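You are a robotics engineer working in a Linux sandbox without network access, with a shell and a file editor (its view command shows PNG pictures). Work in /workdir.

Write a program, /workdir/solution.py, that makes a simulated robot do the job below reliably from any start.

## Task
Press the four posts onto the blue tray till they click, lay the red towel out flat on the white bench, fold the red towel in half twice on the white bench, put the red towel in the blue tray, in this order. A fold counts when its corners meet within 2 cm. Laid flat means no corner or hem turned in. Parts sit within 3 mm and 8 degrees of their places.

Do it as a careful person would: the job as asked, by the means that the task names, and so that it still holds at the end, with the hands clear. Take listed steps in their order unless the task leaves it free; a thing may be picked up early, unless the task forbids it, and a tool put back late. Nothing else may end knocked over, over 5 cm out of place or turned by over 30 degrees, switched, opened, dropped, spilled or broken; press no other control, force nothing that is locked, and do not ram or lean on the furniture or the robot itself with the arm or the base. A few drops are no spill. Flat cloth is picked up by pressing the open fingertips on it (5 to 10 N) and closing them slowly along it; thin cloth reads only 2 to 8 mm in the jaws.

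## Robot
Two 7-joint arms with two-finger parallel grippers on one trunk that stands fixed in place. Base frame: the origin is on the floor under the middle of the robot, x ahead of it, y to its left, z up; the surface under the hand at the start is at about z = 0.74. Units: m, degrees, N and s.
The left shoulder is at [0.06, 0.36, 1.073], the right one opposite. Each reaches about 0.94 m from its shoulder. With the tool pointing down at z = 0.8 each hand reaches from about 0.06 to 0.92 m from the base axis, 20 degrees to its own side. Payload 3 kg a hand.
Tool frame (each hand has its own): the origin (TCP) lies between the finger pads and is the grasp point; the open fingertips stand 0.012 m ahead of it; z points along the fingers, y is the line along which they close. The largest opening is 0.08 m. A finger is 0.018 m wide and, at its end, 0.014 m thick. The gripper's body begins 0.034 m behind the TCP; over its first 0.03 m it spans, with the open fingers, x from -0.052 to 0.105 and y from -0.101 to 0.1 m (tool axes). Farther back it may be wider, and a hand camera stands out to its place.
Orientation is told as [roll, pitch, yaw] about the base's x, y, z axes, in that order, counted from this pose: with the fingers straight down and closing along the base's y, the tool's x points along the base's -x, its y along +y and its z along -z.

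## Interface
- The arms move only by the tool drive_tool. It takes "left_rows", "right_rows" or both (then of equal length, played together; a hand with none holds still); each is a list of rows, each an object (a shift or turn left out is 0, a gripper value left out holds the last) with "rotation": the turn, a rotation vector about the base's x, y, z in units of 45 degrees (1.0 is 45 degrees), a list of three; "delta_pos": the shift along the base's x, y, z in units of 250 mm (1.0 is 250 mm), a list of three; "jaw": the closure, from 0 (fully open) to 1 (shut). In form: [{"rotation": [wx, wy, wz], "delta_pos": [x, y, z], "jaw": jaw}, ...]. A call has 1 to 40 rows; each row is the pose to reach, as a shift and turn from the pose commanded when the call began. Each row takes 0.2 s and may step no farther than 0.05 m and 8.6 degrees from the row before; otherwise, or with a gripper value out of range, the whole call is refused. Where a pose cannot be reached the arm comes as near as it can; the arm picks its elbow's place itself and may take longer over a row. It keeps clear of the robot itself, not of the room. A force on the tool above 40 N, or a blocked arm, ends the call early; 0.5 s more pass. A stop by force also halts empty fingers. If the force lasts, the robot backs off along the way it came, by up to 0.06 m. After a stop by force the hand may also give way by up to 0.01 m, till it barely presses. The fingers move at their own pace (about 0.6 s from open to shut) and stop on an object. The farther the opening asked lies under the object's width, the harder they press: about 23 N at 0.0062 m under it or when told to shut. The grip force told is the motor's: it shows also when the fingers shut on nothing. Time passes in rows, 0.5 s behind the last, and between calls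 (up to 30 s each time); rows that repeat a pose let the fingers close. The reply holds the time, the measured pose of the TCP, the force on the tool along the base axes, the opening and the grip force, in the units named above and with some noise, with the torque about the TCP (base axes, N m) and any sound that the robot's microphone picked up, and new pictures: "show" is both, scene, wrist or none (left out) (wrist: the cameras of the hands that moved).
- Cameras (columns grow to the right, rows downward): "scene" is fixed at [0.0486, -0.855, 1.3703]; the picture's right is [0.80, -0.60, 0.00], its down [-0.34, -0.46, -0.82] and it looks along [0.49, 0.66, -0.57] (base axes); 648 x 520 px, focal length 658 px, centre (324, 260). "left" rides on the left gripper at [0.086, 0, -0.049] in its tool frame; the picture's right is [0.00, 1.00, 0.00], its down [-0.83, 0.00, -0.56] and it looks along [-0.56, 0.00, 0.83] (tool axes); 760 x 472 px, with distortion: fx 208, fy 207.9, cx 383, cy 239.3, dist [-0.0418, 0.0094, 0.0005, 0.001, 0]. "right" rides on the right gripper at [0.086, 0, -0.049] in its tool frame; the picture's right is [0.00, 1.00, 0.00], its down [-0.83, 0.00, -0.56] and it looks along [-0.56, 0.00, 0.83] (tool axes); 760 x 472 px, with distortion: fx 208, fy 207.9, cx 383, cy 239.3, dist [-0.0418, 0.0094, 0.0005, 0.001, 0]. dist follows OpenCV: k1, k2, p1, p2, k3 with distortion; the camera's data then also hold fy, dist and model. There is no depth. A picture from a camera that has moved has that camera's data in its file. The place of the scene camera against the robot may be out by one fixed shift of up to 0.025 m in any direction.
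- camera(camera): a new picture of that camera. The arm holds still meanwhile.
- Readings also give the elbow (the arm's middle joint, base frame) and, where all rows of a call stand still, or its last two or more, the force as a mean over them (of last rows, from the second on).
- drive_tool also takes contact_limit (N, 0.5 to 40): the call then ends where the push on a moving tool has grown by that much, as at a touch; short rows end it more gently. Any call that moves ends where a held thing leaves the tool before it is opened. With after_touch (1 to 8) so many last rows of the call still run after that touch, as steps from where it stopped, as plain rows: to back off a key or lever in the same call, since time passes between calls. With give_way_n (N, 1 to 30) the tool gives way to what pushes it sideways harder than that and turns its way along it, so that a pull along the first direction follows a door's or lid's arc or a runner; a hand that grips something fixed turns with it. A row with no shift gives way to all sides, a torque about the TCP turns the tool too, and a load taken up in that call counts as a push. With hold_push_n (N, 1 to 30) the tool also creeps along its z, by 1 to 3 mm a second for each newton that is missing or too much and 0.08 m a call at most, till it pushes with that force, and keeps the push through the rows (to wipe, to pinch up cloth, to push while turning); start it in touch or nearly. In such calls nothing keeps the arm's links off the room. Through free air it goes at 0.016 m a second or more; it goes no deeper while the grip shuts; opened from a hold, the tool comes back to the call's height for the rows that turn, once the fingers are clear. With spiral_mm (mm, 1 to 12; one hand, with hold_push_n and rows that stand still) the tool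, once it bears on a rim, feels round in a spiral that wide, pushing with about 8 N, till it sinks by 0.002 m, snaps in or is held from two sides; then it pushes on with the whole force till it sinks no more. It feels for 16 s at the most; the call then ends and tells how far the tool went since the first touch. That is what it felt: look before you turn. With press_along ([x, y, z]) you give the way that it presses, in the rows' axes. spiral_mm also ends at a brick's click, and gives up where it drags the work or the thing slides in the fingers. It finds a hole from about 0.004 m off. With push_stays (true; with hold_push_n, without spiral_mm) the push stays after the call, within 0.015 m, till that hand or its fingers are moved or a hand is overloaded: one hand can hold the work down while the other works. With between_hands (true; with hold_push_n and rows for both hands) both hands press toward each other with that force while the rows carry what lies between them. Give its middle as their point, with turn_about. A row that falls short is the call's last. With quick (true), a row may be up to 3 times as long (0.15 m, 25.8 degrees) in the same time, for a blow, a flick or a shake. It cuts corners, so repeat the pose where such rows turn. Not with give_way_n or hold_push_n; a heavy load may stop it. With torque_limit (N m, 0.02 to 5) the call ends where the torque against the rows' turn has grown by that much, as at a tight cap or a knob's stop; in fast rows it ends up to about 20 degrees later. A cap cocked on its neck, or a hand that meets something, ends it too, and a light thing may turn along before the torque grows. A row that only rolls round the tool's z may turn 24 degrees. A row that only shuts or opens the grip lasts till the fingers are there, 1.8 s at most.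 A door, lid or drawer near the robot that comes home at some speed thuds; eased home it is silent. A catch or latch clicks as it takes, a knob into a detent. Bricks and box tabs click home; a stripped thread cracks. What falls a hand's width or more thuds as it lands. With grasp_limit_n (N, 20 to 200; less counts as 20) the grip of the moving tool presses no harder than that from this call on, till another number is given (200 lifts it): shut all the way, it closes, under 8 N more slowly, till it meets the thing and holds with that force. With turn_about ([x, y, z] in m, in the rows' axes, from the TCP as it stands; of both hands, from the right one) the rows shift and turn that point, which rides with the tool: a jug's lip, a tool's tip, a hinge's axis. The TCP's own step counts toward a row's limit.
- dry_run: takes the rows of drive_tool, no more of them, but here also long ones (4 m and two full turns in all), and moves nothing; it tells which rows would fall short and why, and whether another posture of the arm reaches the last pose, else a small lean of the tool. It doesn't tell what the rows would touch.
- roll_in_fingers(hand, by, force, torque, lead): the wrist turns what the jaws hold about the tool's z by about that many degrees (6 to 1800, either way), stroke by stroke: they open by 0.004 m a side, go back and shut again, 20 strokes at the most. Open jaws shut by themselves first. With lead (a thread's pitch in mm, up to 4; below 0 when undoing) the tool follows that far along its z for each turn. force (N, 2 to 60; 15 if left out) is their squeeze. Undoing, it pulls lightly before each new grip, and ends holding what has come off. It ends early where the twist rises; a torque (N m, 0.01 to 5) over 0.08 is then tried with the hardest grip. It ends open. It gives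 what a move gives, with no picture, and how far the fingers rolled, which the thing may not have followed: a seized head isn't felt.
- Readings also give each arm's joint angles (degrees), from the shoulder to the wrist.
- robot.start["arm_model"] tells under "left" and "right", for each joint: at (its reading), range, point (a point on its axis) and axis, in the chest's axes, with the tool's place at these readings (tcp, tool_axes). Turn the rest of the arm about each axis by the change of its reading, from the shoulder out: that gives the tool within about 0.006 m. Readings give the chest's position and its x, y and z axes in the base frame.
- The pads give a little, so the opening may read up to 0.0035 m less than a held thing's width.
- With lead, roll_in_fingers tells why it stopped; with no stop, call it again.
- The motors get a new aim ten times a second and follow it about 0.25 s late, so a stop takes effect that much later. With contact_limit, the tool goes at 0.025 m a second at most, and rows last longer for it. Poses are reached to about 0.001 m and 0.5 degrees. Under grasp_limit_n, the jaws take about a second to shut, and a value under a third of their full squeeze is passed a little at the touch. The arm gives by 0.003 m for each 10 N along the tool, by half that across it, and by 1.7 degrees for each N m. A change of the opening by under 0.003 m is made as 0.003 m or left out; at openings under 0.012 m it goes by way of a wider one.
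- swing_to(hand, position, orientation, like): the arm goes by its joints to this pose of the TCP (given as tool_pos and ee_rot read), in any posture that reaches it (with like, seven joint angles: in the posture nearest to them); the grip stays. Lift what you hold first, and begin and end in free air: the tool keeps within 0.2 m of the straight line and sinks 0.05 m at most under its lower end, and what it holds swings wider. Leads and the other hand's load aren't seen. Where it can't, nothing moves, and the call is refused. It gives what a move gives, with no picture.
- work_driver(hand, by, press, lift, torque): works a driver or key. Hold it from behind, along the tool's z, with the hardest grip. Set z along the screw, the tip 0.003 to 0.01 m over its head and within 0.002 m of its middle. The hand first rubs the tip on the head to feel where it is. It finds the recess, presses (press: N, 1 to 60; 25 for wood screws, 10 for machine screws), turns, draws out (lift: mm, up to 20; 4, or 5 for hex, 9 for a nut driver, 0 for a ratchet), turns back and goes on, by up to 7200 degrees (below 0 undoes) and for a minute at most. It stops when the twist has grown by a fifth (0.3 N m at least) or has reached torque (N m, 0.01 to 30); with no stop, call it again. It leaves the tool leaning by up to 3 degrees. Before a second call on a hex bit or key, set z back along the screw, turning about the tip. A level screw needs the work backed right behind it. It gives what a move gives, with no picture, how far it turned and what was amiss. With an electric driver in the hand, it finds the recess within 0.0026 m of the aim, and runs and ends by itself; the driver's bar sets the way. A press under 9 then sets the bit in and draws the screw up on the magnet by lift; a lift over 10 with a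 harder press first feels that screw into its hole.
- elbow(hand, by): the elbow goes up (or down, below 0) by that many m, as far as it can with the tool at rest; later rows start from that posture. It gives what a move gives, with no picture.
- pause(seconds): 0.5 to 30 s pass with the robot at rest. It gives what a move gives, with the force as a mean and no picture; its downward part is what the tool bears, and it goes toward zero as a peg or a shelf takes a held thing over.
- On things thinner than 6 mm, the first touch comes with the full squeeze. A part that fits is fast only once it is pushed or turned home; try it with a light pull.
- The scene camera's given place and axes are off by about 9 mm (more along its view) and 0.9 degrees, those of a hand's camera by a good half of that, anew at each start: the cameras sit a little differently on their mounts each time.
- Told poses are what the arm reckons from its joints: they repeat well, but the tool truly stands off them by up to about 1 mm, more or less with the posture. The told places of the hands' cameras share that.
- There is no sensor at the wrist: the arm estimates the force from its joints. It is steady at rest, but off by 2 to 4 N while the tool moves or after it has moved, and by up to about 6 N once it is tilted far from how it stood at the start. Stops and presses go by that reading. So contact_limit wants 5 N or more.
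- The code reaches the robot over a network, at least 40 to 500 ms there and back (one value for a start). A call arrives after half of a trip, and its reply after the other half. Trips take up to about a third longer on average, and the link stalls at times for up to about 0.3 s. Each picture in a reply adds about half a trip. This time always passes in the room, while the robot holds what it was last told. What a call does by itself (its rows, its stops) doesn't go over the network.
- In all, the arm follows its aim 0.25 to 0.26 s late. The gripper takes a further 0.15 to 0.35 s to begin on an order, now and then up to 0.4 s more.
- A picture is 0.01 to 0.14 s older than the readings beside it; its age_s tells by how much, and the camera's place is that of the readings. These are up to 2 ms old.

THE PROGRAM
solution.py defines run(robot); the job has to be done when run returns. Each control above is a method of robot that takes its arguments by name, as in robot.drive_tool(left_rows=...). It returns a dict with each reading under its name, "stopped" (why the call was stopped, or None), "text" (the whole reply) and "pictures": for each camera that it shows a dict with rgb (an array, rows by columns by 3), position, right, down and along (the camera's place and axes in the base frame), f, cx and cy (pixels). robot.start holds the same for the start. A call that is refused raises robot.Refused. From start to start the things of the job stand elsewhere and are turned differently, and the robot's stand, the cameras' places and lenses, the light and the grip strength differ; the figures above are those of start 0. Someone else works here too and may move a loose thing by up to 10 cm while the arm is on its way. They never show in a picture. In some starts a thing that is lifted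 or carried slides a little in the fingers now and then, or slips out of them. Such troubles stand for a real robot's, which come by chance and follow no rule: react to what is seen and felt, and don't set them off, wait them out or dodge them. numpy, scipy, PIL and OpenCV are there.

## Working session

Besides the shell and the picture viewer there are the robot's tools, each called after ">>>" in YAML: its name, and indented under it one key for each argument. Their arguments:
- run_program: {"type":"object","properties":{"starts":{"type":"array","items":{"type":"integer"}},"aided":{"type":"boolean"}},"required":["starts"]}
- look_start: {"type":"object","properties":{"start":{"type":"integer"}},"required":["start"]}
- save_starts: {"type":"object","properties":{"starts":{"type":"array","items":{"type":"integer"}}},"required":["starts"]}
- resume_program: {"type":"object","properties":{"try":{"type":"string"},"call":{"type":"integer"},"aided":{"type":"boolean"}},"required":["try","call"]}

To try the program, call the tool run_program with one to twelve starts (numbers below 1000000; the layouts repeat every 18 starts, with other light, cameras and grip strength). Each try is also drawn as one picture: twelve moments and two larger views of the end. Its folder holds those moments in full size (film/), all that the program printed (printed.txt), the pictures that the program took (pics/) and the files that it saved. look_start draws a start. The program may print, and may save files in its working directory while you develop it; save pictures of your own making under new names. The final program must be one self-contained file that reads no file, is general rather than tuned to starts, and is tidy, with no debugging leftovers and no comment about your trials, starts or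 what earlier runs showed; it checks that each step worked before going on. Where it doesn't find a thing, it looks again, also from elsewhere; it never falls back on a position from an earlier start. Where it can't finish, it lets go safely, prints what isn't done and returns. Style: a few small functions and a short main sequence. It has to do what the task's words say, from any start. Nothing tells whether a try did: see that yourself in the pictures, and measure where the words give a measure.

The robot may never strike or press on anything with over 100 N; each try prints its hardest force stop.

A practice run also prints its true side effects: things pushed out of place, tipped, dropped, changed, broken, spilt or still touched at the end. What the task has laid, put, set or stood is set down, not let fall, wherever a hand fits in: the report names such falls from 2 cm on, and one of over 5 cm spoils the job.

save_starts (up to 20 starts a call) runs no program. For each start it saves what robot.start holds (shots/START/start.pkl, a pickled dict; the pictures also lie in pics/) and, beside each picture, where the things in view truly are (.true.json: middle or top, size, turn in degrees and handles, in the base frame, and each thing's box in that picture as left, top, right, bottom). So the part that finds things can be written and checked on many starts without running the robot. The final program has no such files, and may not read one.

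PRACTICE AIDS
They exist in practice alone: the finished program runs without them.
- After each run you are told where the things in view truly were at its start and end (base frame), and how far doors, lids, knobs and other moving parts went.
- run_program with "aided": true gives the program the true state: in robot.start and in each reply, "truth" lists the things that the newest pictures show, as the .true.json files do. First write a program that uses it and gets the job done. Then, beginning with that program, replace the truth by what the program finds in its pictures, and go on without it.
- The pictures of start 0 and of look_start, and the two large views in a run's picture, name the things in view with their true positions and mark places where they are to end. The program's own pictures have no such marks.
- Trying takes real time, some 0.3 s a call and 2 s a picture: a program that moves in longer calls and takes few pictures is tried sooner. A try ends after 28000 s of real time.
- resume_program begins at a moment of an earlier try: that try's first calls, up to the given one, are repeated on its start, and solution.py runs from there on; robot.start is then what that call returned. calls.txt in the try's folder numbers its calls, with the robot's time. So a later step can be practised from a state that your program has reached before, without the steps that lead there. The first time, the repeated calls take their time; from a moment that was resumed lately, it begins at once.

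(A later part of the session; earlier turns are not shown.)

```bash
cd /workdir; wc -l src/*; cat src/10_core.py src/15_dev.py
```

```text
  373 src/10_core.py
    7 src/15_dev.py
  233 src/20_vision.py
  224 src/30_posts.py
  104 src/40_outline.py
  258 src/50_cloth.py
  226 src/60_towel.py
  220 src/70_fold.py
   81 src/80_tray.py
   51 src/90_main.py
 1777 total
"""Fit four posts to a tray, spread a towel, fold it twice and lay it in the tray.

A pose is (x, y, z, yaw, tilt): the TCP's place, the turn about the vertical and the lean about
the line along which the fingers close. Units are m, degrees, N and s.
"""
import copy
import itertools
from collections import namedtuple

import cv2
import numpy as np
from scipy.ndimage import minimum_filter1d
from scipy.optimize import least_squares
from scipy.spatial import cKDTree
from scipy.spatial.transform import Rotation
import pickle, time, traceback  # DEV

BENCH = 0.74
BENCH_DEPTH, BENCH_LEFT = 0.67, 1.01  # its depth, and how far it runs on to the left of the tray
TRAY_HALF = np.array([0.125, 0.165])
TRAY_FLOOR, TRAY_RIM, PIN_TOP = BENCH + 0.005, BENCH + 0.016, BENCH + 0.03
PINS = np.array([(1, 1), (1, -1), (-1, -1), (-1, 1)]) * [0.1147, 0.1547]
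POST_LENGTH, POST_RADIUS = 0.055, 0.0102
LEAFLET_HALF, LEAFLET_HEIGHT, LEAFLET_SLOPE = 0.21, 0.27, 57
TOWEL = np.array([0.35, 0.5])
PLAID, STRIPE = 0.049, 0.015  # the pitch and width of its white stripes; each of its midlines is the edge of one
T0, LIMIT = time.time(), [3200]  # DEV
def log(*a): print('%4.0f' % (time.time() - T0), *[np.round(x, 4).tolist() if isinstance(x, (np.ndarray, float, np.floating)) else x for x in a], file=open('log.txt', 'a'))  # DEV
def keep(name, thing, n=[0]): n[0] += 1; pickle.dump(thing, open(f'p{n[0]:03d}_{name}.pkl', 'wb')); log('kept', n[0], name)  # DEV


class Unfinished(Exception):
    """A step of the job could not be done."""


# ---------------------------------------------------------------- geometry

def heading(yaw):
    return np.array([np.cos(np.radians(yaw)), np.sin(np.radians(yaw))])


def bearing(vector):
    return np.degrees(np.arctan2(vector[1], vector[0]))


def unit(vector):
    return vector / max(np.linalg.norm(vector), 1e-9)


def wrap(angle):
    return (angle + 180) % 360 - 180


def spin(yaw):
    """The 2 x 2 matrix of a turn in the bench's plane."""
    return np.column_stack([heading(yaw), heading(yaw + 90)])


def tool_axes(pose, roll=0):
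    pose = np.asarray(pose, float)
    angles = np.stack([np.zeros(pose.shape[:-1]) + roll, pose[..., 4], pose[..., 3]], -1)
    return Rotation.from_euler('xyz', angles, degrees=True).as_matrix() * [-1, 1, -1]


def raised(pose, height):
    return np.asarray(pose, float) + [0, 0, height, 0, 0]


def densify(ways, step, turn):
    """Cut ways (count, waypoints, 5) into equally many short steps; the first pose is left out."""
    poses = []
    for a, b in zip(ways.swapaxes(0, 1), ways.swapaxes(0, 1)[1:]):
        need = max(np.linalg.norm((b - a)[:, :3], axis=1).max() / step,
                   np.linalg.norm((b - a)[:, 3:], axis=1).max() / turn, 1)
        count = int(np.ceil(need))
        poses += [a + (b - a) * k / count for k in range(1, count + 1)]
    return np.stack(poses, 1)


# ---------------------------------------------------------------- the arms

# Spheres (x, y, z, radius in the tool's frame) that cover the hand, its camera and the wrist.
HAND = np.array([(0, y, z, r) for y in (-.078, -.04, 0, .04, .078) for z, r in ((-.056, .023), (-.082, .031))]
                + [(-.04, 0, -.067, .017), (-.04, 0, -.088, .017), (.095, 0, -.069, .019), (.06, 0, -.085, .012),
                   (0, .05, -.13, .045), (0, -.05, -.13, .045), (0, 0, -.15, .055), (0, 0, -.2, .06), (0, 0, -.25, .06)])
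CAMERA = np.array([0.086, 0, -0.049])
MAX_OPENING = 0.08
# Postures from which the search for joint angles sets out.
POSTURES = np.array([(-swivel, 25, swivel, 110, twist, 50, roll) for swivel, twist in ((0, 0), (30, -60), (-30, 60), (0, 80), (0, -80))
                     for roll in (-150, -45, 60)], float)


def gap_between(ours, theirs, radii):
    """The least gap between the spheres of two arms. The links count slimmer here, for the robot guards them itself."""
    radii = np.minimum(radii, .07)
    return (np.linalg.norm(ours[:, :, None] - theirs[:, None], axis=3) - radii[:, None] - radii).min((1, 2)) - .012


class Arm:
    """One arm: its latest readings, its kinematics and the correction of its camera's mount."""

    def __init__(self, cell, name):
        model, chest = cell.robot.start['arm_model'][name], np.array(cell.robot.start['chest position'])
        self.cell, self.name, self.side = cell, name, 1 if name == 'left' else -1
        self.zero = np.array(model['at'])
        self.low, self.high = np.array(model['range']).T + [[7], [-7]]
        self.low[3], self.high[3], self.low[5] = 38, self.high[3] + 3, -8
        self.points, self.axes = np.array(model['point']) + chest, np.array(model['axis'])
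        self.tcp, self.frame = np.array(model['tcp']) + chest, np.array(model['tool_axes']).T
        self.shoulder = self.points[0, :2]
        self.mount = np.zeros(6)
        self.yaw, self.aim = 0.0, None

    def read(self, what):
        return np.array(self.cell.readings[f'{self.name}_{what}'], float)

    @property
    def pose(self):
        _, tilt, yaw = self.read('ee_rot')
        return np.array([*self.read('tool_pos'), self.yaw + wrap(yaw - self.yaw), tilt])

    @property
    def origin(self):
        """The place and the tool axes that rows count from: those last commanded if known, else those measured."""
        if self.aim is not None and np.linalg.norm((self.aim - self.pose)[:3]) < .005:
            return self.aim[:3], tool_axes(self.aim)
        return self.pose[:3], tool_axes(self.pose, self.read('ee_rot')[0])

    @property
    def other(self):
        return self.cell.right if self is self.cell.left else self.cell.left

    def forward(self, joints):
        """TCPs, tool axes, joint points and joint axes for many sets of joint angles."""
        turn, shift = np.tile(np.eye(3), (len(joints), 1, 1)), np.zeros((len(joints), 3))
        points, axes = [], []
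        for point, axis, change in zip(self.points, self.axes, (joints - self.zero).T):
            points.append(turn @ point + shift)
            axes.append(turn @ axis)
            turn = turn @ Rotation.from_rotvec(np.outer(change, axis), degrees=True).as_matrix()
            shift = points[-1] - turn @ point
        return turn @ self.tcp + shift, turn @ self.frame, np.stack(points, 1), np.stack(axes, 1)

    def inverse(self, poses, joints, rounds=4):
        """Joint angles that reach the poses by the least change from those given; and which poses are reached."""
        wanted = tool_axes(poses)
        for left in range(rounds, -1, -1):
            tcp, frame, points, axes = self.forward(joints)
            twist = Rotation.from_matrix(wanted @ frame.swapaxes(1, 2)).as_rotvec()
            error = np.hstack([poses[:, :3] - tcp, .25 * twist])
            if not left:
                return joints, np.linalg.norm(error, axis=1) < .002
            jacobian = np.concatenate([np.cross(axes, tcp[:, None] - points), .25 * axes], 2)
            change = jacobian @ np.linalg.solve(jacobian.swapaxes(1, 2) @ jacobian + 2e-4 * np.eye(6), error[..., None])
            change = np.degrees(change[..., 0])
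            joints = np.clip(joints + change / np.maximum(1, np.abs(change).max(1)[:, None] / 25), self.low, self.high)

    def spheres(self, joints, opening):
        """Centres and radii of spheres round the fingers, the hand and the forearm."""
        fingers = [(0, side * (opening / 2 + out), z, r) for side in (-1, 1)
                   for out, z, r in ((.007, .001, .009), (.012, -.02, .012))]
        hand = np.vstack([fingers, HAND])
        tcp, frame, points, axes = self.forward(joints)
        wrist, elbow, across = points[:, 5], points[:, 3], .07 * axes[:, 5]
        links = [wrist, wrist + across, wrist - across, .7 * wrist + .3 * elbow, .35 * wrist + .65 * elbow, elbow]
        centres = np.hstack([tcp[:, None] + hand[:, :3] @ frame.swapaxes(1, 2), np.stack(links, 1)])
        return centres, np.r_[hand[:, 3], .085, .075, .075, .1, .09, .11]

    def discomfort(self, joints, opening, margin=.001, alone=False):
        """How near postures come to things and to the joints' limits: infinite where the arm would touch."""
        centres, radii = self.spheres(joints, opening)
        gaps = self.cell.clearance(centres) - radii
        if not alone:
            others = self.other.spheres(self.other.read('joint angles')[None], MAX_OPENING)[0]
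            gaps = np.where(gap_between(centres, others, radii)[:, None] > 0, gaps, 0)
        slack = np.minimum(joints - self.low, self.high - joints).min(1)
        strain = np.maximum(0, 1 - slack / 25) + np.maximum(0, np.abs(joints[:, 2]) / 40 - .5)
        strain += np.maximum(0, 1 - gaps[:, 4:14].min(1) / .03) + 2 * np.maximum(0, 1 - gaps[:, 18:].min(1) / .05)
        return np.where(gaps.min(1) > margin, strain, np.inf)

    def rate(self, ways, joints, opening=MAX_OPENING, alone=False):
        """The worst discomfort along each way, begun in its own posture; infinite where the arm can't follow."""
        costs, joints = np.zeros(len(ways)), joints.copy()
        for poses in densify(ways, .04, 12).swapaxes(0, 1):
            alive = np.isfinite(costs)
            if alive.any():
                joints[alive], reached = self.inverse(poses[alive], joints[alive])
                here = np.where(reached, self.discomfort(joints[alive], opening, alone=alone), np.inf)
                costs[alive] = np.maximum(costs[alive], here)
        return costs

    def rate_swings(self, postures):
        """The cost of going by the joints from the present posture to each of others."""
        start, costs = self.read('joint angles'), np.zeros(len(postures))
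        ends = self.forward(np.vstack([start, postures]))[0]
        for part in np.arange(.1, .95, .1):
            joints = start + part * (postures - start)
            tcp = self.forward(joints)[0]
            astray = np.linalg.norm(tcp - (1 - part) * ends[0] - part * ends[1:], axis=1) > .18
            astray |= tcp[:, 2] < np.minimum(ends[0, 2], ends[1:, 2]) - .04
            costs[astray | np.isinf(self.discomfort(joints, MAX_OPENING, margin=.02, alone=True))] = np.inf
        return costs + np.abs(postures - start).max(1) / 200

    def plan(self, ways, extra=0, swing=True, worst=4, count=4, **options):
        """Postures in which to begin some of the ways, as (cost, posture, way), the best first."""
        ways = np.array([[way[0], *way] for way in ways], float)
        extra = np.repeat(np.zeros(len(ways)) + extra, len(POSTURES))
        ways, seeds = np.repeat(ways, len(POSTURES), 0), np.tile(POSTURES, (len(ways), 1))
        seeds[:, 0] -= self.side * bearing((ways[:, 0, :2] - self.shoulder).T)
        postures, reached = self.inverse(ways[:, 0], seeds, rounds=20)
        costs = np.where(reached, extra, np.inf)
        if reached.any():
            costs[reached] += self.rate(ways[reached], postures[reached], **options)
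        good = costs - extra < worst
        costs[~good] = np.inf
        if good.any() and swing:
            costs[good] += self.rate_swings(postures[good])
        log('plan', self.name, len(ways), reached.sum(), good.sum(), np.isfinite(costs).sum(), costs.min(), 'q', postures[costs.argmin()].round())  # DEV
        return [(costs[k], postures[k], ways[k, 1:]) for k in np.argsort(costs)[:count] if np.isfinite(costs[k])]

    def swing(self, ways, **options):
        """Swing to the first pose of the handiest of several ways, and return that way; or None."""
        way = self.take_up(self.plan(ways, **options))
        if way is None and self.pose[2] < 1.04 and self.plan(ways, swing=False, **options):
            self.park()
            way = self.take_up(self.plan(ways, **options))
        return way

    def take_up(self, plans):
        for _, posture, way in plans:
            try:
                reply = self.cell.call('swing_to', hand=self.name, position=way[0, :3].tolist(), like=posture.tolist(),
                                       orientation=[0.0, float(way[0, 4]), float(wrap(way[0, 3]))])
            except self.cell.robot.Refused as e:  # DEV
                log('REFUSED', e); continue  # DEV
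            except self.cell.robot.Refused:
                continue
            self.yaw, self.aim = way[0, 3], None if reply['stopped'] else way[0]
            return None if reply['stopped'] else way
        return None

    def reach(self, plan):
        """Swing into a planned posture, at once or by way of a high place. Tells whether it got there."""
        for via in (None, self.home, np.array([*(self.home + plan[2][0])[:2] / 2, *self.home[2:]])):
            if via is not None:
                self.swing([[via]])
            if np.isfinite(self.rate_swings(plan[1][None])[0]) and self.take_up([plan]) is not None:
                return True
        return False

    @property
    def home(self):
        return np.array([.42, self.cell.tray[1] + (.72 if self.side > 0 else -.05), 1.05, 0, 15])

    def park(self):
        """Take the hand up and to its own side of the work."""
        if np.linalg.norm((self.pose - self.home)[:3]) < .01 or self.take_up(self.plan([[self.home]])) is not None:
            return
        self.move([[*self.pose[:2], max(1, self.pose[2]), self.pose[3], 15]])
        if self.take_up(self.plan([[self.home]]) + self.plan([[self.home]], swing=False)) is None:
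            raise Unfinished(f'the {self.name} hand could not be moved aside')

    def move(self, way, **options):
        return self.cell.drive({self: way}, **options)

    def set_jaws(self, openings, **options):
        rows = [{'jaw': float(1 - opening / MAX_OPENING)} for opening in openings]
        return self.cell.call('drive_tool', **{f'{self.name}_rows': rows}, **options)

    def look(self):
        picture = self.cell.call('camera', camera=self.name)['pictures'][self.name]
        keep(self.name, (picture, self.cell.readings.get('truth'), self.mount, self.pose))  # DEV
        return View(picture, self.mount)

    def look_at(self, spot, distance, yaws=(0,), tilts=(15, 0, -15, -30)):
        """A picture of a spot on the bench, from as steep above as the arm can manage; or None."""
        ways, extra = [], []
        for yaw, tilt in itertools.product(yaws, tilts):
            axes = tool_axes([0, 0, 0, yaw, tilt])
            eye = np.array([*spot, BENCH]) - distance * axes @ [-.36, 0, .93]
            ways.append([(*(eye - axes @ CAMERA), yaw, tilt)])
            extra.append((tilts[0] - tilt) / 15)
        return None if self.swing(ways, extra=extra) is None else self.look()


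class Cell:
    """The robot and what is known of the things round it."""

    def __init__(self, robot):
        self.robot, self.readings = robot, dict(robot.start)
        self.left, self.right = Arm(self, 'left'), Arm(self, 'right')
        self.tray = self.leaflet = self.heap = self.front = self.end = None
        self.loose, self.fitted = [], []

    def call(self, control, **arguments):
        if time.time() - T0 > LIMIT[0]: raise TimeoutError('real time is up')  # DEV
        reply = getattr(self.robot, control)(**arguments)
        self.readings.update(reply)
        if reply.get('stopped') or 'hold_push_n' in arguments:
            self.left.aim = self.right.aim = None
        if control != 'camera':  # DEV
            for arm in (self.left, self.right):  # DEV
                if f'{arm.name}_rows' in arguments or arguments.get('hand') == arm.name: log('  t', reply['time_s'], arm.name, arm.pose, 'F', arm.read('ft_force'), 'w', arm.read('grip_width'), arm.read('grip_force'), 'q', arm.read('joint angles').round())  # DEV
            extra = [l for l in reply['text'].split('\n') if not l.startswith(('left', 'right', 'chest', 'time_s', 'stops so'))]  # DEV
            if extra: log('     ', extra)  # DEV
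        return reply

    def drive(self, ways, speed=.22, opening=None, ease=0, **options):
        """Move one arm or both through their waypoints, eased over so many rows; stops early where a call is stopped."""
        arms = list(ways)
        paths = densify(np.array([[arm.pose, *ways[arm]] for arm in arms], float), speed * .2, 24 if options.get('quick') else 8)
        while True:
            turned = np.abs(paths[:, :40 - ease, 3] - [[arm.pose[3]] for arm in arms]).max(0)
            count = max(1, np.cumprod(turned < 160).sum())
            rows = {}
            for arm, path in zip(arms, paths[:, :count]):
                place, axes = arm.origin
                padded = np.vstack([*[arm.pose] * ease, path, *[path[-1]] * ease])
                path = np.mean([padded[lag:lag + count + ease] for lag in range(ease + 1)], 0)
                turns = Rotation.from_matrix(tool_axes(path) @ axes.T).as_rotvec(degrees=True) / 45
                shifts = (path[:, :3] - place) / .25
                jaw = {} if opening is None else {'jaw': float(1 - opening / MAX_OPENING)}
                rows[f'{arm.name}_rows'] = [{'delta_pos': s.tolist(), 'rotation': t.tolist(), **jaw}
                                            for s, t in zip(shifts, turns)]
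                arm.yaw, arm.aim = (arm.pose[3] + path[-1, 3]) / 2, None if arm.aim is None else path[-1]
            reply = self.call('drive_tool', **rows, **options)
            for arm in arms:
                arm.yaw = arm.pose[3]
            paths = paths[:, count:]
            if reply['stopped'] or not paths.shape[1]:
                return reply
            if any(np.linalg.norm(path[0, :3] - arm.pose[:3]) > .049 for arm, path in zip(arms, paths)):
                return {**reply, 'stopped': 'the arm fell short'}

    def pins(self):
        return self.tray[:2] + PINS @ spin(self.tray[2]).T

    def beside_tray(self, spots):
        """How far spots lie outside the tray's outline (below 0 inside)."""
        return (np.abs((spots - self.tray[:2]) @ spin(self.tray[2])) - TRAY_HALF).max(-1)

    def before_leaflet(self, spots, z):
        if self.leaflet is None:
            return np.ones(spots.shape[:-1])
        behind, aside = np.moveaxis((spots - self.leaflet[:2]) @ spin(self.leaflet[2]), -1, 0)
        up, out = heading(LEAFLET_SLOPE)
        beyond = np.maximum(np.abs(aside) - LEAFLET_HALF, z - BENCH - LEAFLET_HEIGHT)
        return np.maximum(up * (z - BENCH) - out * behind, beyond) - .004

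    def from_heap(self, spots):
        return self.heap.query(spots)[0] if self.heap else np.ones(spots.shape[:-1])

    def clearance(self, points):
        """Distance of points from the bench, the walls and the rigid things on the bench."""
        spots, z = points[..., :2], points[..., 2]
        gaps = [z - BENCH, self.before_leaflet(spots, z), np.hypot(self.from_heap(spots), np.maximum(z - BENCH - .02, 0))]
        for arm in (self.left, self.right):
            gaps.append(np.hypot(np.linalg.norm(spots - arm.shoulder, axis=-1), np.maximum(z - 1.1, 0)) - .115)
        if self.front is not None:
            gaps += [self.front + BENCH_DEPTH - spots[..., 0], self.end - spots[..., 1]]
        if self.tray is not None:
            outside = self.beside_tray(spots)
            gaps += [np.hypot(np.maximum(np.abs(outside + .002) - .002, 0), np.maximum(z - TRAY_RIM, 0)),
                     np.maximum(outside, z - TRAY_FLOOR)]
            for index, pin in enumerate(self.pins()):
                top, radius = (TRAY_RIM + .047, .011) if index in self.fitted else (PIN_TOP - .008, .009)
                gaps.append(np.hypot(np.linalg.norm(spots - pin, axis=-1), np.maximum(z - top, 0)) - radius)
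        for post in self.loose:
            along, across = np.moveaxis((spots - post[:2]) @ spin(post[2]), -1, 0)
            gaps.append(np.sqrt(np.maximum(np.abs(along) - .02, 0) ** 2 + across ** 2 + (z - BENCH - .01) ** 2) - .011)
        return np.minimum.reduce(gaps)


def towel_truth(cell, tag=''):  # DEV
    for t in cell.readings.get('truth') or []:  # DEV
        if t['name'] == 'red towel':  # DEV
            c = np.array(t['own_corners']); d = lambda i, j: round(float(np.linalg.norm((c[i] - c[j])[:2])) * 1000)  # DEV
            log('TOWEL', tag, c, t.get('lies_open'), t.get('top_z'), {f'{i}{j}': d(i, j) for i, j in itertools.combinations(range(4), 2) if d(i, j) < 100 and abs(c[i,2]-c[j,2]) < .1}); cell.mid = np.array(t['centre'][:2]); return c  # DEV
def scene(cell, tag=''):  # DEV
    p = cell.call('camera', camera='scene')['pictures']['scene']; keep('scene', (p, cell.readings.get('truth'), np.zeros(6), np.zeros(5))); return towel_truth(cell, tag)  # DEV
```

```bash
cd /workdir; cat src/20_vision.py src/30_posts.py
```

```text
# ---------------------------------------------------------------- pictures

class View:
    """A white-balanced picture and the camera that took it."""

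    def __init__(self, picture, mount=np.zeros(6)):
        self.picture = picture
        rgb = cv2.GaussianBlur(picture['rgb'].astype(np.float32), (0, 0), .6) + 1
        grey = rgb[(rgb.min(2) > .65 * rgb.max(2)) & (rgb[..., 1] > 60)]
        self.rgb = rgb / np.median(grey / grey[:, 1:2], 0) if len(grey) else rgb
        self.lens = np.array([[picture['f'], 0, picture['cx']], [0, picture.get('fy', picture['f']), picture['cy']],
                              [0, 0, 1]], float)
        self.distortion = np.array(picture.get('dist', np.zeros(5)), float)
        self.correct(mount)

    def correct(self, mount):
        """Place the camera by its told pose and a correction (shift, turn) in its own axes."""
        told = np.column_stack([self.picture[key] for key in ('right', 'down', 'along')])
        self.eye = self.picture['position'] + told @ mount[:3]
        self.axes = told @ Rotation.from_rotvec(mount[3:]).as_matrix()

    def pixels(self, points):
        local = (np.asarray(points) - self.eye) @ self.axes
        x, y = np.moveaxis(local[..., :2] / np.maximum(local[..., 2:], 1e-3), -1, 0)
        k1, k2, p1, p2, _ = self.distortion
        square = x * x + y * y
        gain = 1 + k1 * square + k2 * square ** 2
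        bent = np.stack([x * gain + 2 * p1 * x * y + p2 * (square + 2 * x * x),
                         y * gain + 2 * p2 * x * y + p1 * (square + 2 * y * y)], -1)
        return bent * np.diag(self.lens)[:2] + self.lens[:2, 2]

    def spots(self, pixels, z=BENCH):
        """Where the rays through pixels meet the level z."""
        flat = cv2.undistortPoints(np.reshape(pixels, (-1, 1, 2)).astype(float), self.lens, self.distortion)[:, 0]
        rays = np.c_[flat, np.ones(len(flat))] @ self.axes.T
        return self.eye[:2] + rays[:, :2] * (z - self.eye[2]) / np.minimum(rays[:, 2:], -1e-3)

    def sample(self, points):
        """The colours at a grid (rows, columns, 3) of points; 0 outside the picture."""
        return cv2.remap(self.rgb, self.pixels(points).astype(np.float32), None, cv2.INTER_LINEAR)

    def outlines(self, has_colour, least=25):
        mask = has_colour(cv2.resize(self.rgb, None, fx=2, fy=2)).astype(np.uint8)
        found = cv2.findContours(mask, cv2.RETR_EXTERNAL, cv2.CHAIN_APPROX_NONE)[0]
        return [outline[:, 0] / 2 - .25 for outline in found if cv2.contourArea(outline) >= 4 * least]

    def holds(self, outline):
        return outline.min() > 1 and (outline.max(0) < np.array(self.rgb.shape[1::-1]) - 2).all()


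def is_yellow(rgb):
    r, g, b = np.moveaxis(rgb, -1, 0)
    return (g - b > .3 * g) & (g > .62 * r) & (r > 25) & (r > .95 * g)


def is_blue(rgb):
    r, g, b = np.moveaxis(rgb, -1, 0)
    return (b - r > .27 * b) & (b > 1.12 * g) & (b > 18)


def box_round(spots):
    """Middle, long side, short side and direction of the long side of the least rectangle round spots."""
    middle, (a, b), yaw = cv2.minAreaRect((1000 * spots).astype(np.float32))
    return np.array(middle) / 1000, max(a, b) / 1000, min(a, b) / 1000, yaw + 90 * (b > a)


def area_of(spots):
    return cv2.contourArea((1000 * spots).astype(np.float32)) / 1e6


def rings(profile, angles=range(0, 360, 15)):
    """Points on circles (place along x, radius) about the x axis; angles count from the top."""
    return np.array([[(x, *(radius * heading(angle))[::-1]) for angle in angles] for x, radius in profile])


# A post's surface, with its socket toward +x.
POST = rings([(POST_LENGTH / 2, POST_RADIUS)] + [(-POST_LENGTH / 2 + .006 * (1 - heading(a)[1]), POST_RADIUS * heading(a)[0])
                                                 for a in (0, 20, 40, 60, 75, 90)]).reshape(-1, 3)
FAN = np.column_stack([heading(angle) for angle in range(0, 360, 15)])


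def lying(post, points=POST, floor=BENCH):
    """Points of a post that lies at (x, y, direction of its socket), in the base frame."""
    return np.concatenate([points[..., :2] @ spin(post[2]).T + post[:2], points[..., 2:] + floor + POST_RADIUS], -1)


def overhang(view, outline, points):
    """By how many pixels the picture of a convex body stands out over an outline, in each direction."""
    return (view.pixels(points) @ FAN).max(0) - (outline @ FAN).max(0)


def socket_signs(view, post, floor):
    """How plainly the picture shows this post's ring, and its hole where that faces the camera."""
    facing = int(bearing([view.eye[2] - floor, (view.eye[:2] - post[:2]) @ heading(post[2] + 90)]))
    skin = rings([(x, POST_RADIUS) for x in np.arange(.005, .0181, .0005)], range(facing - 40, facing + 41, 8))
    shade = view.sample(lying(post, skin, floor))[..., 0].mean(1) + 1
    ring = (1 - 2 * shade[5:-5] / (shade[:-10] + shade[10:])).max()
    hole = lying(post, rings([(POST_LENGTH / 2, .002)]), floor)
    shown = unit(view.eye - hole[0, 0])[:2] @ heading(post[2])
    darkness = 1 - view.sample(hole)[..., 0].mean() / np.median(shade)
    return min(ring, .04), np.clip(shown - .15, 0, .3) * (darkness - .18 - .4 * shown)


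def find_posts(cell, view):
    """The posts that lie in full view, as (pose, outline, how sure its direction is)."""
    found = []
    for outline in filter(view.holds, view.outlines(is_yellow)):
        middle, length, _, yaw = box_round(view.spots(outline, BENCH + POST_RADIUS))
        if not .04 < length < .11 or cell.clearance(np.r_[middle, BENCH + .03]) < -.012 or middle[1] < cell.tray[1] - .3:
            continue
        if any(np.linalg.norm(view.spots(outline, TRAY_RIM + .03) - cell.pins()[pin], axis=1).min() < .016 for pin in cell.fitted):
            continue
        floor = floor_at(cell, middle)
        fits = [least_squares(lambda post: overhang(view, outline, lying(post, floor=floor)), [*middle, yaw + flip],
                              x_scale=[.001, .001, 3], max_nfev=12) for flip in (0, 180)]
        signs = [sum(socket_signs(view, fit.x, floor)) - .15 * fit.fun.std() for fit in fits]
        best = fits[int(np.argmax(signs))]
        size = np.linalg.norm(np.ptp(outline, axis=0))
        if best.fun.std() < .3 + .022 * size and abs(best.fun.mean()) < .6 + .03 * size:
            found.append((best.x, outline, abs(signs[0] - signs[1])))
    return found


def floor_at(cell, spot):
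    return TRAY_FLOOR if cell.tray is not None and cell.beside_tray(spot) < 0 else BENCH


def find_tray(view):
    """The tray's middle and the direction of its short sides, or None."""
    for outline in sorted(view.outlines(is_blue, 800), key=len, reverse=True):
        spots = view.spots(outline, TRAY_RIM - .004)
        middle, length, width, yaw = box_round(spots)
        if np.abs([width, length] - 2 * TRAY_HALF).max() < .028 and area_of(spots) > .75 * length * width:
            return np.array([*middle, yaw + 90])
    return None


def find_leaflet(view):
    """The middle of the leaflet's foot and the way it leans, from the two blue figures low on it; or None."""
    figures = []
    for outline in filter(view.holds, view.outlines(is_blue, 80)):
        spots = view.spots(outline, BENCH + .055)
        if .004 < area_of(spots) < .04:
            moments = cv2.moments(outline.astype(np.float32))
            figures.append(view.spots([moments['m10'] / moments['m00'], moments['m01'] / moments['m00']], BENCH + .055)[0])
    for left, right in sorted(itertools.permutations(figures, 2), key=lambda pair: pair[0][0] + pair[1][0]):
        yaw = wrap(bearing(left - right) - 90)
        if abs(np.linalg.norm(left - right) - .202) < .018 and abs(yaw) < 30:
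            return np.array([*((left + right) / 2 - .035 * heading(yaw)), yaw])
    return None


def level_grid(xs, ys, z=BENCH):
    return np.stack(np.meshgrid(xs, ys, [z], indexing='ij'), -1)[:, :, 0]


def find_front(view, y):
    """The x of the bench's front edge near y: the first long, sharp step from the dark floor to the bright top."""
    xs = np.arange(.2, .62, .002)
    shade = np.log(view.sample(level_grid(xs, np.arange(y - .25, y + .25, .004)))[..., 1] + 5)
    smooth = cv2.blur(shade, (9, 3))
    grain = cv2.blur(np.abs(shade - cv2.blur(shade, (5, 5))), (9, 3))
    plain = np.median(smooth - 8 * grain, axis=1)
    seen = np.median(shade, axis=1) > np.log(6)
    return xs[4 + np.argmax((plain[8:] - plain[:-8]) * seen[:-8])]


def find_end(cell, view):
    """The y of the bench's left edge, by the wall: the sharpest step into shade there."""
    ys = cell.tray[1] + BENCH_LEFT + np.arange(-.04, .2, .002)
    shade = np.log(view.sample(level_grid(cell.front + np.arange(.03, .45, .004), ys))[..., 1] + 5)
    steps = np.median(np.where(shade[:, 6:] > np.log(6), shade[:, :-6] - shade[:, 6:], 0), axis=0)
    log('end', ys[3 + steps.argmax()], steps.max())  # DEV
    return ys[3 + steps.argmax()] if steps.max() > .12 else cell.end


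def find_pin(view, guess):
    """The place of the bare pin near a guess: a grey disc amid the blue. Or None."""
    steps = np.arange(-32, 33) * .0005
    r, _, b = np.moveaxis(view.sample(level_grid(guess[0] + steps, guess[1] + steps, PIN_TOP - .002)), -1, 0)
    blue = np.clip((b - r) / (b + 1) / .45, 0, 1).astype(np.float32)
    radii = np.hypot(*np.meshgrid(steps[17:-17], steps[17:-17]))
    disc, ring = radii < .0038, (radii > .0045) & (radii < .007)
    match = cv2.matchTemplate(blue, (ring / ring.sum() - disc / disc.sum()).astype(np.float32), cv2.TM_CCORR)
    log('pin match', match.max())  # DEV
    return guess + steps[15:-15][list(np.unravel_index(match.argmax(), match.shape))] if match.max() > .36 else None


def shows_yellow(view, points):
    """Whether a post's colour fills the places of a grid of points in the picture."""
    return np.mean(is_yellow(view.sample(points))) > .9


def find_heap(cell, view):
    """The spots that the crumpled towel covers, as a tree to search; or None."""
    spots = level_grid(cell.front + np.arange(0, BENCH_DEPTH, .004), np.arange(cell.tray[1], cell.end, .004), BENCH + .015)
    r, g, _ = np.moveaxis(view.sample(spots), -1, 0)
    red = cv2.morphologyEx(((r > 1.6 * g) & (r > 20)).astype(np.uint8), cv2.MORPH_OPEN, np.ones((2, 2)))
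    red = cv2.morphologyEx(red, cv2.MORPH_CLOSE, np.ones((7, 7))) > 0
    return cKDTree(spots[red][:, :2]) if red.any() else None


def calibrate(cell, views):
    """Correct the mounts of the hands' cameras so that all their views agree on where the posts lie."""
    arms = list(views)
    sights = [(arms.index(arm), view, *sight) for arm in arms for view in views[arm] for sight in find_posts(cell, view)]
    posts, matched = [], []
    for camera, view, post, outline, _ in sorted(sights, key=lambda sight: -sight[4]):
        gaps = [np.linalg.norm(post[:2] - known[:2]) for known in posts]
        if min(gaps, default=1) > .03:
            posts.append(post)
            gaps.append(0)
        matched.append((camera, view, int(np.argmin(gaps)), outline))

    def errors(x):
        parts = [x[:12] / np.tile([.004, .004, .006, .006, .006, .006], 2)]
        for camera, view, index, outline in matched:
            view.correct(x[6 * camera:6 * camera + 6])
            ahead, behind = overhang(view, outline, lying(x[12 + 3 * index:15 + 3 * index])).reshape(2, -1)
            parts += [ahead - behind, .2 * (ahead + behind - np.mean(ahead + behind))]
        return np.concatenate(parts)

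    scale = np.r_[np.tile([.001] * 3 + [.003] * 3, 2), np.tile([.001, .001, 3], len(posts))]
    x = least_squares(errors, np.r_[np.zeros(12), np.ravel(posts)], loss='soft_l1', x_scale=scale, max_nfev=25).x
    for camera, arm in enumerate(arms):
        arm.mount = x[6 * camera:6 * camera + 6]
        for view in views[arm]:
            view.correct(arm.mount)
    counts = np.bincount([index for _, _, index, _ in matched], minlength=len(posts))
    log('calibrated', x[:12], counts, x[12:].reshape(-1, 3))  # DEV
    return [x[12 + 3 * index:15 + 3 * index] for index in np.argsort(-counts)[:4] if counts[index] > 1]


# ---------------------------------------------------------------- looking round

def first(things):
    return next((thing for thing in things if thing is not None), None)


def overviews(arm, ys):
    """Pictures from high over the front of the bench, taken as they are asked for."""
    for y in ys:
        if arm.swing([[(.42, y, 1.08, 0, 15)]]) is not None:
            yield arm.look()


def locate_tray(cell):
    """Look for the tray with the right hand, from over its last place and then from elsewhere."""
    for view in overviews(cell.right, np.array([0, .15, -.15, .3]) + (-.3 if cell.tray is None else cell.tray[1])):
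        tray, cell.leaflet = find_tray(view), first([find_leaflet(view), cell.leaflet])
        if tray is not None:
            if cell.tray is not None:
                tray[2] = cell.tray[2] + wrap(2 * (tray[2] - cell.tray[2])) / 2
            cell.tray = tray
            log('tray', tray, 'leaflet', cell.leaflet)  # DEV
            return view
    raise Unfinished('the tray was not found')


def survey(cell):
    """Find the tray, the leaflet and the bench's edge, and correct both cameras on the posts."""
    views = [View(cell.robot.start['pictures'][name]) for name in ('right', 'left', 'scene')]
    cell.tray, cell.leaflet = first(map(find_tray, views)), first(map(find_leaflet, views[:2]))
    if cell.tray is not None:
        cell.left.park()
    view = locate_tray(cell)
    if cell.leaflet is None:
        closer = (cell.right.look_at(cell.tray[:2] + [.2, y], .4) for y in (.1, 0))
        cell.leaflet = first(map(find_leaflet, filter(None, closer)))
    cell.front, cell.end = find_front(view, cell.tray[1] + .2), cell.tray[1] + BENCH_LEFT
    x, y = np.mean([post[:2] for post, _, _ in find_posts(cell, view)] or [cell.tray[:2] + [0, .3]], 0)
    views = {}
    for arm in (cell.left, cell.right):
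        arm.other.park()
        views[arm] = list(overviews(arm, [y + .1 * arm.side]))
        for yaw, tilt, z in ((-60, 10, .92), (60, 10, .92), (0, 30, 1.0)):
            ways = [[(*([min(x, reach), y] + .03 * heading(yaw)), z, yaw, tilt)] for reach in (.62, .55, .48)]
            if arm.swing(ways, extra=[0, 1, 2]) is not None:
                views[arm].append(arm.look())
    cell.loose = calibrate(cell, views)
    cell.heap = first(find_heap(cell, view) for view in views[cell.left])
    locate_tray(cell)


# ---------------------------------------------------------------- the posts

# A lying post is taken with the hand leaning toward its socket; a quarter turn then stands it on the socket.
PICK_TILT, FIT_TILT = -27, 63
GRIP_HEIGHT, GRIP_BACK, POST_OPENING = 0.0165, 0.0065, 0.042
AXIS_OFFSET, SOCKET_DROP = GRIP_HEIGHT - POST_RADIUS, GRIP_BACK + POST_LENGTH / 2
# Grips are (tilt, turn from the post's axis); a post that is hemmed in is taken by its ends.
FIT_GRIP, ANY_GRIP = [(PICK_TILT, 0)], list(itertools.product((10, -10, -27, 30), (0, 180)))
END_GRIP = list(itertools.product((0, 20, -20), (90, -90)))


def way_down(pose):
    return [raised(pose, height) for height in (.15, .07, 0)]


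def way_to_post(cell, post, tilt=PICK_TILT, flip=0):
    spot = post[:2] - GRIP_BACK * heading(post[2]) * abs(heading(flip)[0])
    return way_down([*spot, floor_at(cell, post[:2]) + GRIP_HEIGHT, post[2] + flip, tilt])


def opening_for(flip):
    return POST_OPENING if abs(heading(flip)[0]) > .5 else .074


def holds_post(arm):
    return arm.read('grip_force') > 5 and arm.read('grip_width') > .0155


def take_post(cell, arm, post, way):
    """Go down a way and take the post, if it still lies there as believed. Tells whether it is held."""
    opening = opening_for(way[0, 3] - post[2])
    arm.move(way[1:2], opening=opening)
    view, floor = arm.look(), floor_at(cell, post[:2])
    core = rings([(x, .6 * POST_RADIUS) for x in np.linspace(-.023, .025, 9)], (-90, 0, 90))
    there = shows_yellow(view, lying(post, core, floor))
    log('there', there, socket_signs(view, post + [0, 0, 180], floor))  # DEV
    if there and socket_signs(view, post + [0, 0, 180], floor)[1] > .02:
        cell.loose.append(post + [0, 0, 180])
    elif there:
        arm.move([raised(way[2], .028)])
        if not arm.move(way[2:], contact_limit=12)['stopped']:
            arm.set_jaws([0, 0])
        if not holds_post(arm):
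            arm.set_jaws([opening])
    arm.move(way[:1], speed=.15)
    return holds_post(arm)


def lay_post_down(cell, arm, tilt, flip):
    """Lay the held post on a free spot, turned so that the right hand can take it well. Returns its pose."""
    spots = level_grid(cell.front + np.arange(.08, .34, .04), cell.tray[1] + np.arange(.1, .7, .04))[..., :2].reshape(-1, 2)
    room = np.min([cell.beside_tray(spots), cell.from_heap(spots),
                   *(np.linalg.norm(spots - post[:2], axis=1) for post in cell.loose)], 0)
    reach = np.abs(np.linalg.norm(spots - cell.right.shoulder, axis=1) - .55)
    for spot in spots[np.argsort(.1 * reach - np.minimum(room, .09))[:16]]:
        picks = [way_to_post(cell, np.array([*spot, yaw])) for yaw in range(0, 360, 30)]
        handy = cell.right.plan(picks, swing=False, worst=1, opening=POST_OPENING, alone=arm is cell.left)
        ways = [way_to_post(cell, np.array([*spot, way[0, 3]]), tilt, flip) for _, _, way in handy]
        way = arm.swing(ways, worst=1.5, opening=opening_for(flip)) if ways else None
        if way is not None:
            arm.move([raised(way[2], .045)])
            arm.move(way[2:], contact_limit=12)
            arm.set_jaws([opening_for(flip) - .012, opening_for(flip)])
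            arm.move(way[:1])
            return np.array([*spot, way[0, 3] - flip])
    raise Unfinished('there is no room to lay a post down')


def held_offset(arm, view):
    """Where the held post stands from the TCP; None if it has slid or leans, or shows its hole."""
    pose = arm.pose
    top = pose[2] + POST_LENGTH - SOCKET_DROP - .006
    for outline in view.outlines(is_yellow, 600):
        middle, length, width, _ = box_round(view.spots(outline, top))
        if np.linalg.norm(middle - pose[:2]) < .02: log('held', (middle - pose[:2]) @ spin(pose[3]), length, width)  # DEV
        crown = level_grid(middle[0] + np.linspace(-.004, .004, 5), middle[1] + np.linspace(-.004, .004, 5), top)
        if np.linalg.norm(middle - pose[:2] + AXIS_OFFSET * heading(pose[3])) < .0045 and length < 1.15 * width:
            shade = view.sample(crown)[..., 0]
            return middle - pose[:2] if shade.min() > .6 * shade.max() and shows_yellow(view, crown) else None
    return None


def push_home(arm, seat):
    """Lower the post over its pin, feeling for the pin if it lands on it, and press. Tells whether it clicked."""
    arm.move([raised(seat, .04), raised(seat, .022)], speed=.1)
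    replies = [arm.move([raised(seat, .005)], speed=.02, contact_limit=8)]
    feel = {'spiral_mm': 4} if arm.pose[2] > seat[2] + .009 else {}
    for options in ({'hold_push_n': 22, **feel}, {'hold_push_n': 30}):
        if not any('snap' in reply.get('heard', '') for reply in replies) and (feel or arm.pose[2] > seat[2] - .008):
            replies.append(arm.cell.call('drive_tool', right_rows=[{}] * 7, press_along=[0, 0, -1], **options))
            feel = {}
    return any('snap' in reply.get('heard', '') for reply in replies)


def fit_post(cell, index):
    """Press the post in the right hand onto a pin. Tells whether it clicked home."""
    arm = cell.right
    for _ in range(2):
        guess, ways = cell.pins()[index], []
        for yaw in range(0, 360, 10):
            seat = np.array([*(guess + AXIS_OFFSET * heading(yaw)), TRAY_RIM + SOCKET_DROP, yaw, FIT_TILT])
            beside = seat + [*(.045 * heading(yaw)), .04, 0, 0]
            ways.append([raised(beside, .1), beside, raised(seat, .04), seat])
        way = arm.swing(ways, opening=.034)
        if way is None or not holds_post(arm):
            return False
        arm.move(way[1:2])
        view = arm.look()
        pin, offset = find_pin(view, guess), held_offset(arm, view)
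        log('pin', pin, guess, offset)  # DEV
        clicked = pin is not None and offset is not None and push_home(arm, np.array([*(pin - offset), *way[-1, 2:]]))
        if clicked:
            arm.set_jaws([.034, .034])
            cell.fitted.append(index)
            cell.tray[:2] += (pin - guess) / 2
        arm.move([[*arm.pose[:2], way[1, 2], *way[1, 3:]], way[0]], speed=.12)
        if clicked or offset is None:
            return clicked
        locate_tray(cell)
    return False


def reach_for_post(cell):
    """Swing over the nearest post that can be taken for fitting, else over one that can be taken at all."""
    posts = sorted(cell.loose, key=lambda post: np.linalg.norm(post[:2] - cell.right.shoulder))
    for grips, arm in [(FIT_GRIP, cell.right), *itertools.product((ANY_GRIP, END_GRIP), (cell.right, cell.left))]:
        options = {'worst': 1.3 if grips is FIT_GRIP else 2.5, 'opening': opening_for(grips[0][1])}
        for post in posts:
            cell.loose = [other for other in posts if other is not post]
            ways = [way_to_post(cell, post, *grip) for grip in grips]
            if arm.plan(ways, swing=False, alone=True, **options):
                arm.other.park()
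                way = arm.swing(ways, **options)
                if way is not None:
                    return arm, post, way, grips is FIT_GRIP
    raise Unfinished(f'{4 - len(cell.fitted)} of the posts could not be found or reached')


def look_for_posts(cell, last):
    """Look at the loose posts afresh: from close over a spot, and from further round if some are missing."""
    sights = []
    cell.left.park()
    rounds = [(cell.tray[:2] + shift, .36) for shift in ((0, .25), (0, 0), (-.1, .4), (.15, .35))]
    for spot, distance in [(last, .26), *rounds]:
        view = cell.right.look_at(spot, distance, yaws=(-30, 0, 30))
        sights += find_posts(cell, view) if view else []
        cell.loose = []
        for post, _, _ in sorted(sights, key=lambda sight: -len(sight[1])):
            if all(np.linalg.norm(post[:2] - known[:2]) > .018 for known in cell.loose):
                cell.loose.append(post)
        if len(cell.loose) + len(cell.fitted) >= 4:
            break
    log('posts', np.array(cell.loose))  # DEV


def fit_posts(cell):
    """Press the four posts home, the far pins first. A post that lies unhandily is first laid elsewhere."""
    last = cell.tray[:2] + [0, .25]
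    for _ in range(18):
        if len(cell.loose) + len(cell.fitted) < 4:
            look_for_posts(cell, last)
        arm, post, way, for_fitting = reach_for_post(cell)
        last = post[:2]
        if take_post(cell, arm, post, way) and for_fitting:
            bare = set(range(4)) - set(cell.fitted)
            fit_post(cell, max(bare, key=lambda index: np.linalg.norm(cell.pins()[index] - arm.shoulder)))
        if holds_post(arm):
            cell.loose.append(lay_post_down(cell, arm, way[0, 4], way[0, 3] - post[2]))
        if len(cell.fitted) == 4:
            return
    raise Unfinished(f'{4 - len(cell.fitted)} of the posts could not be fitted')
```

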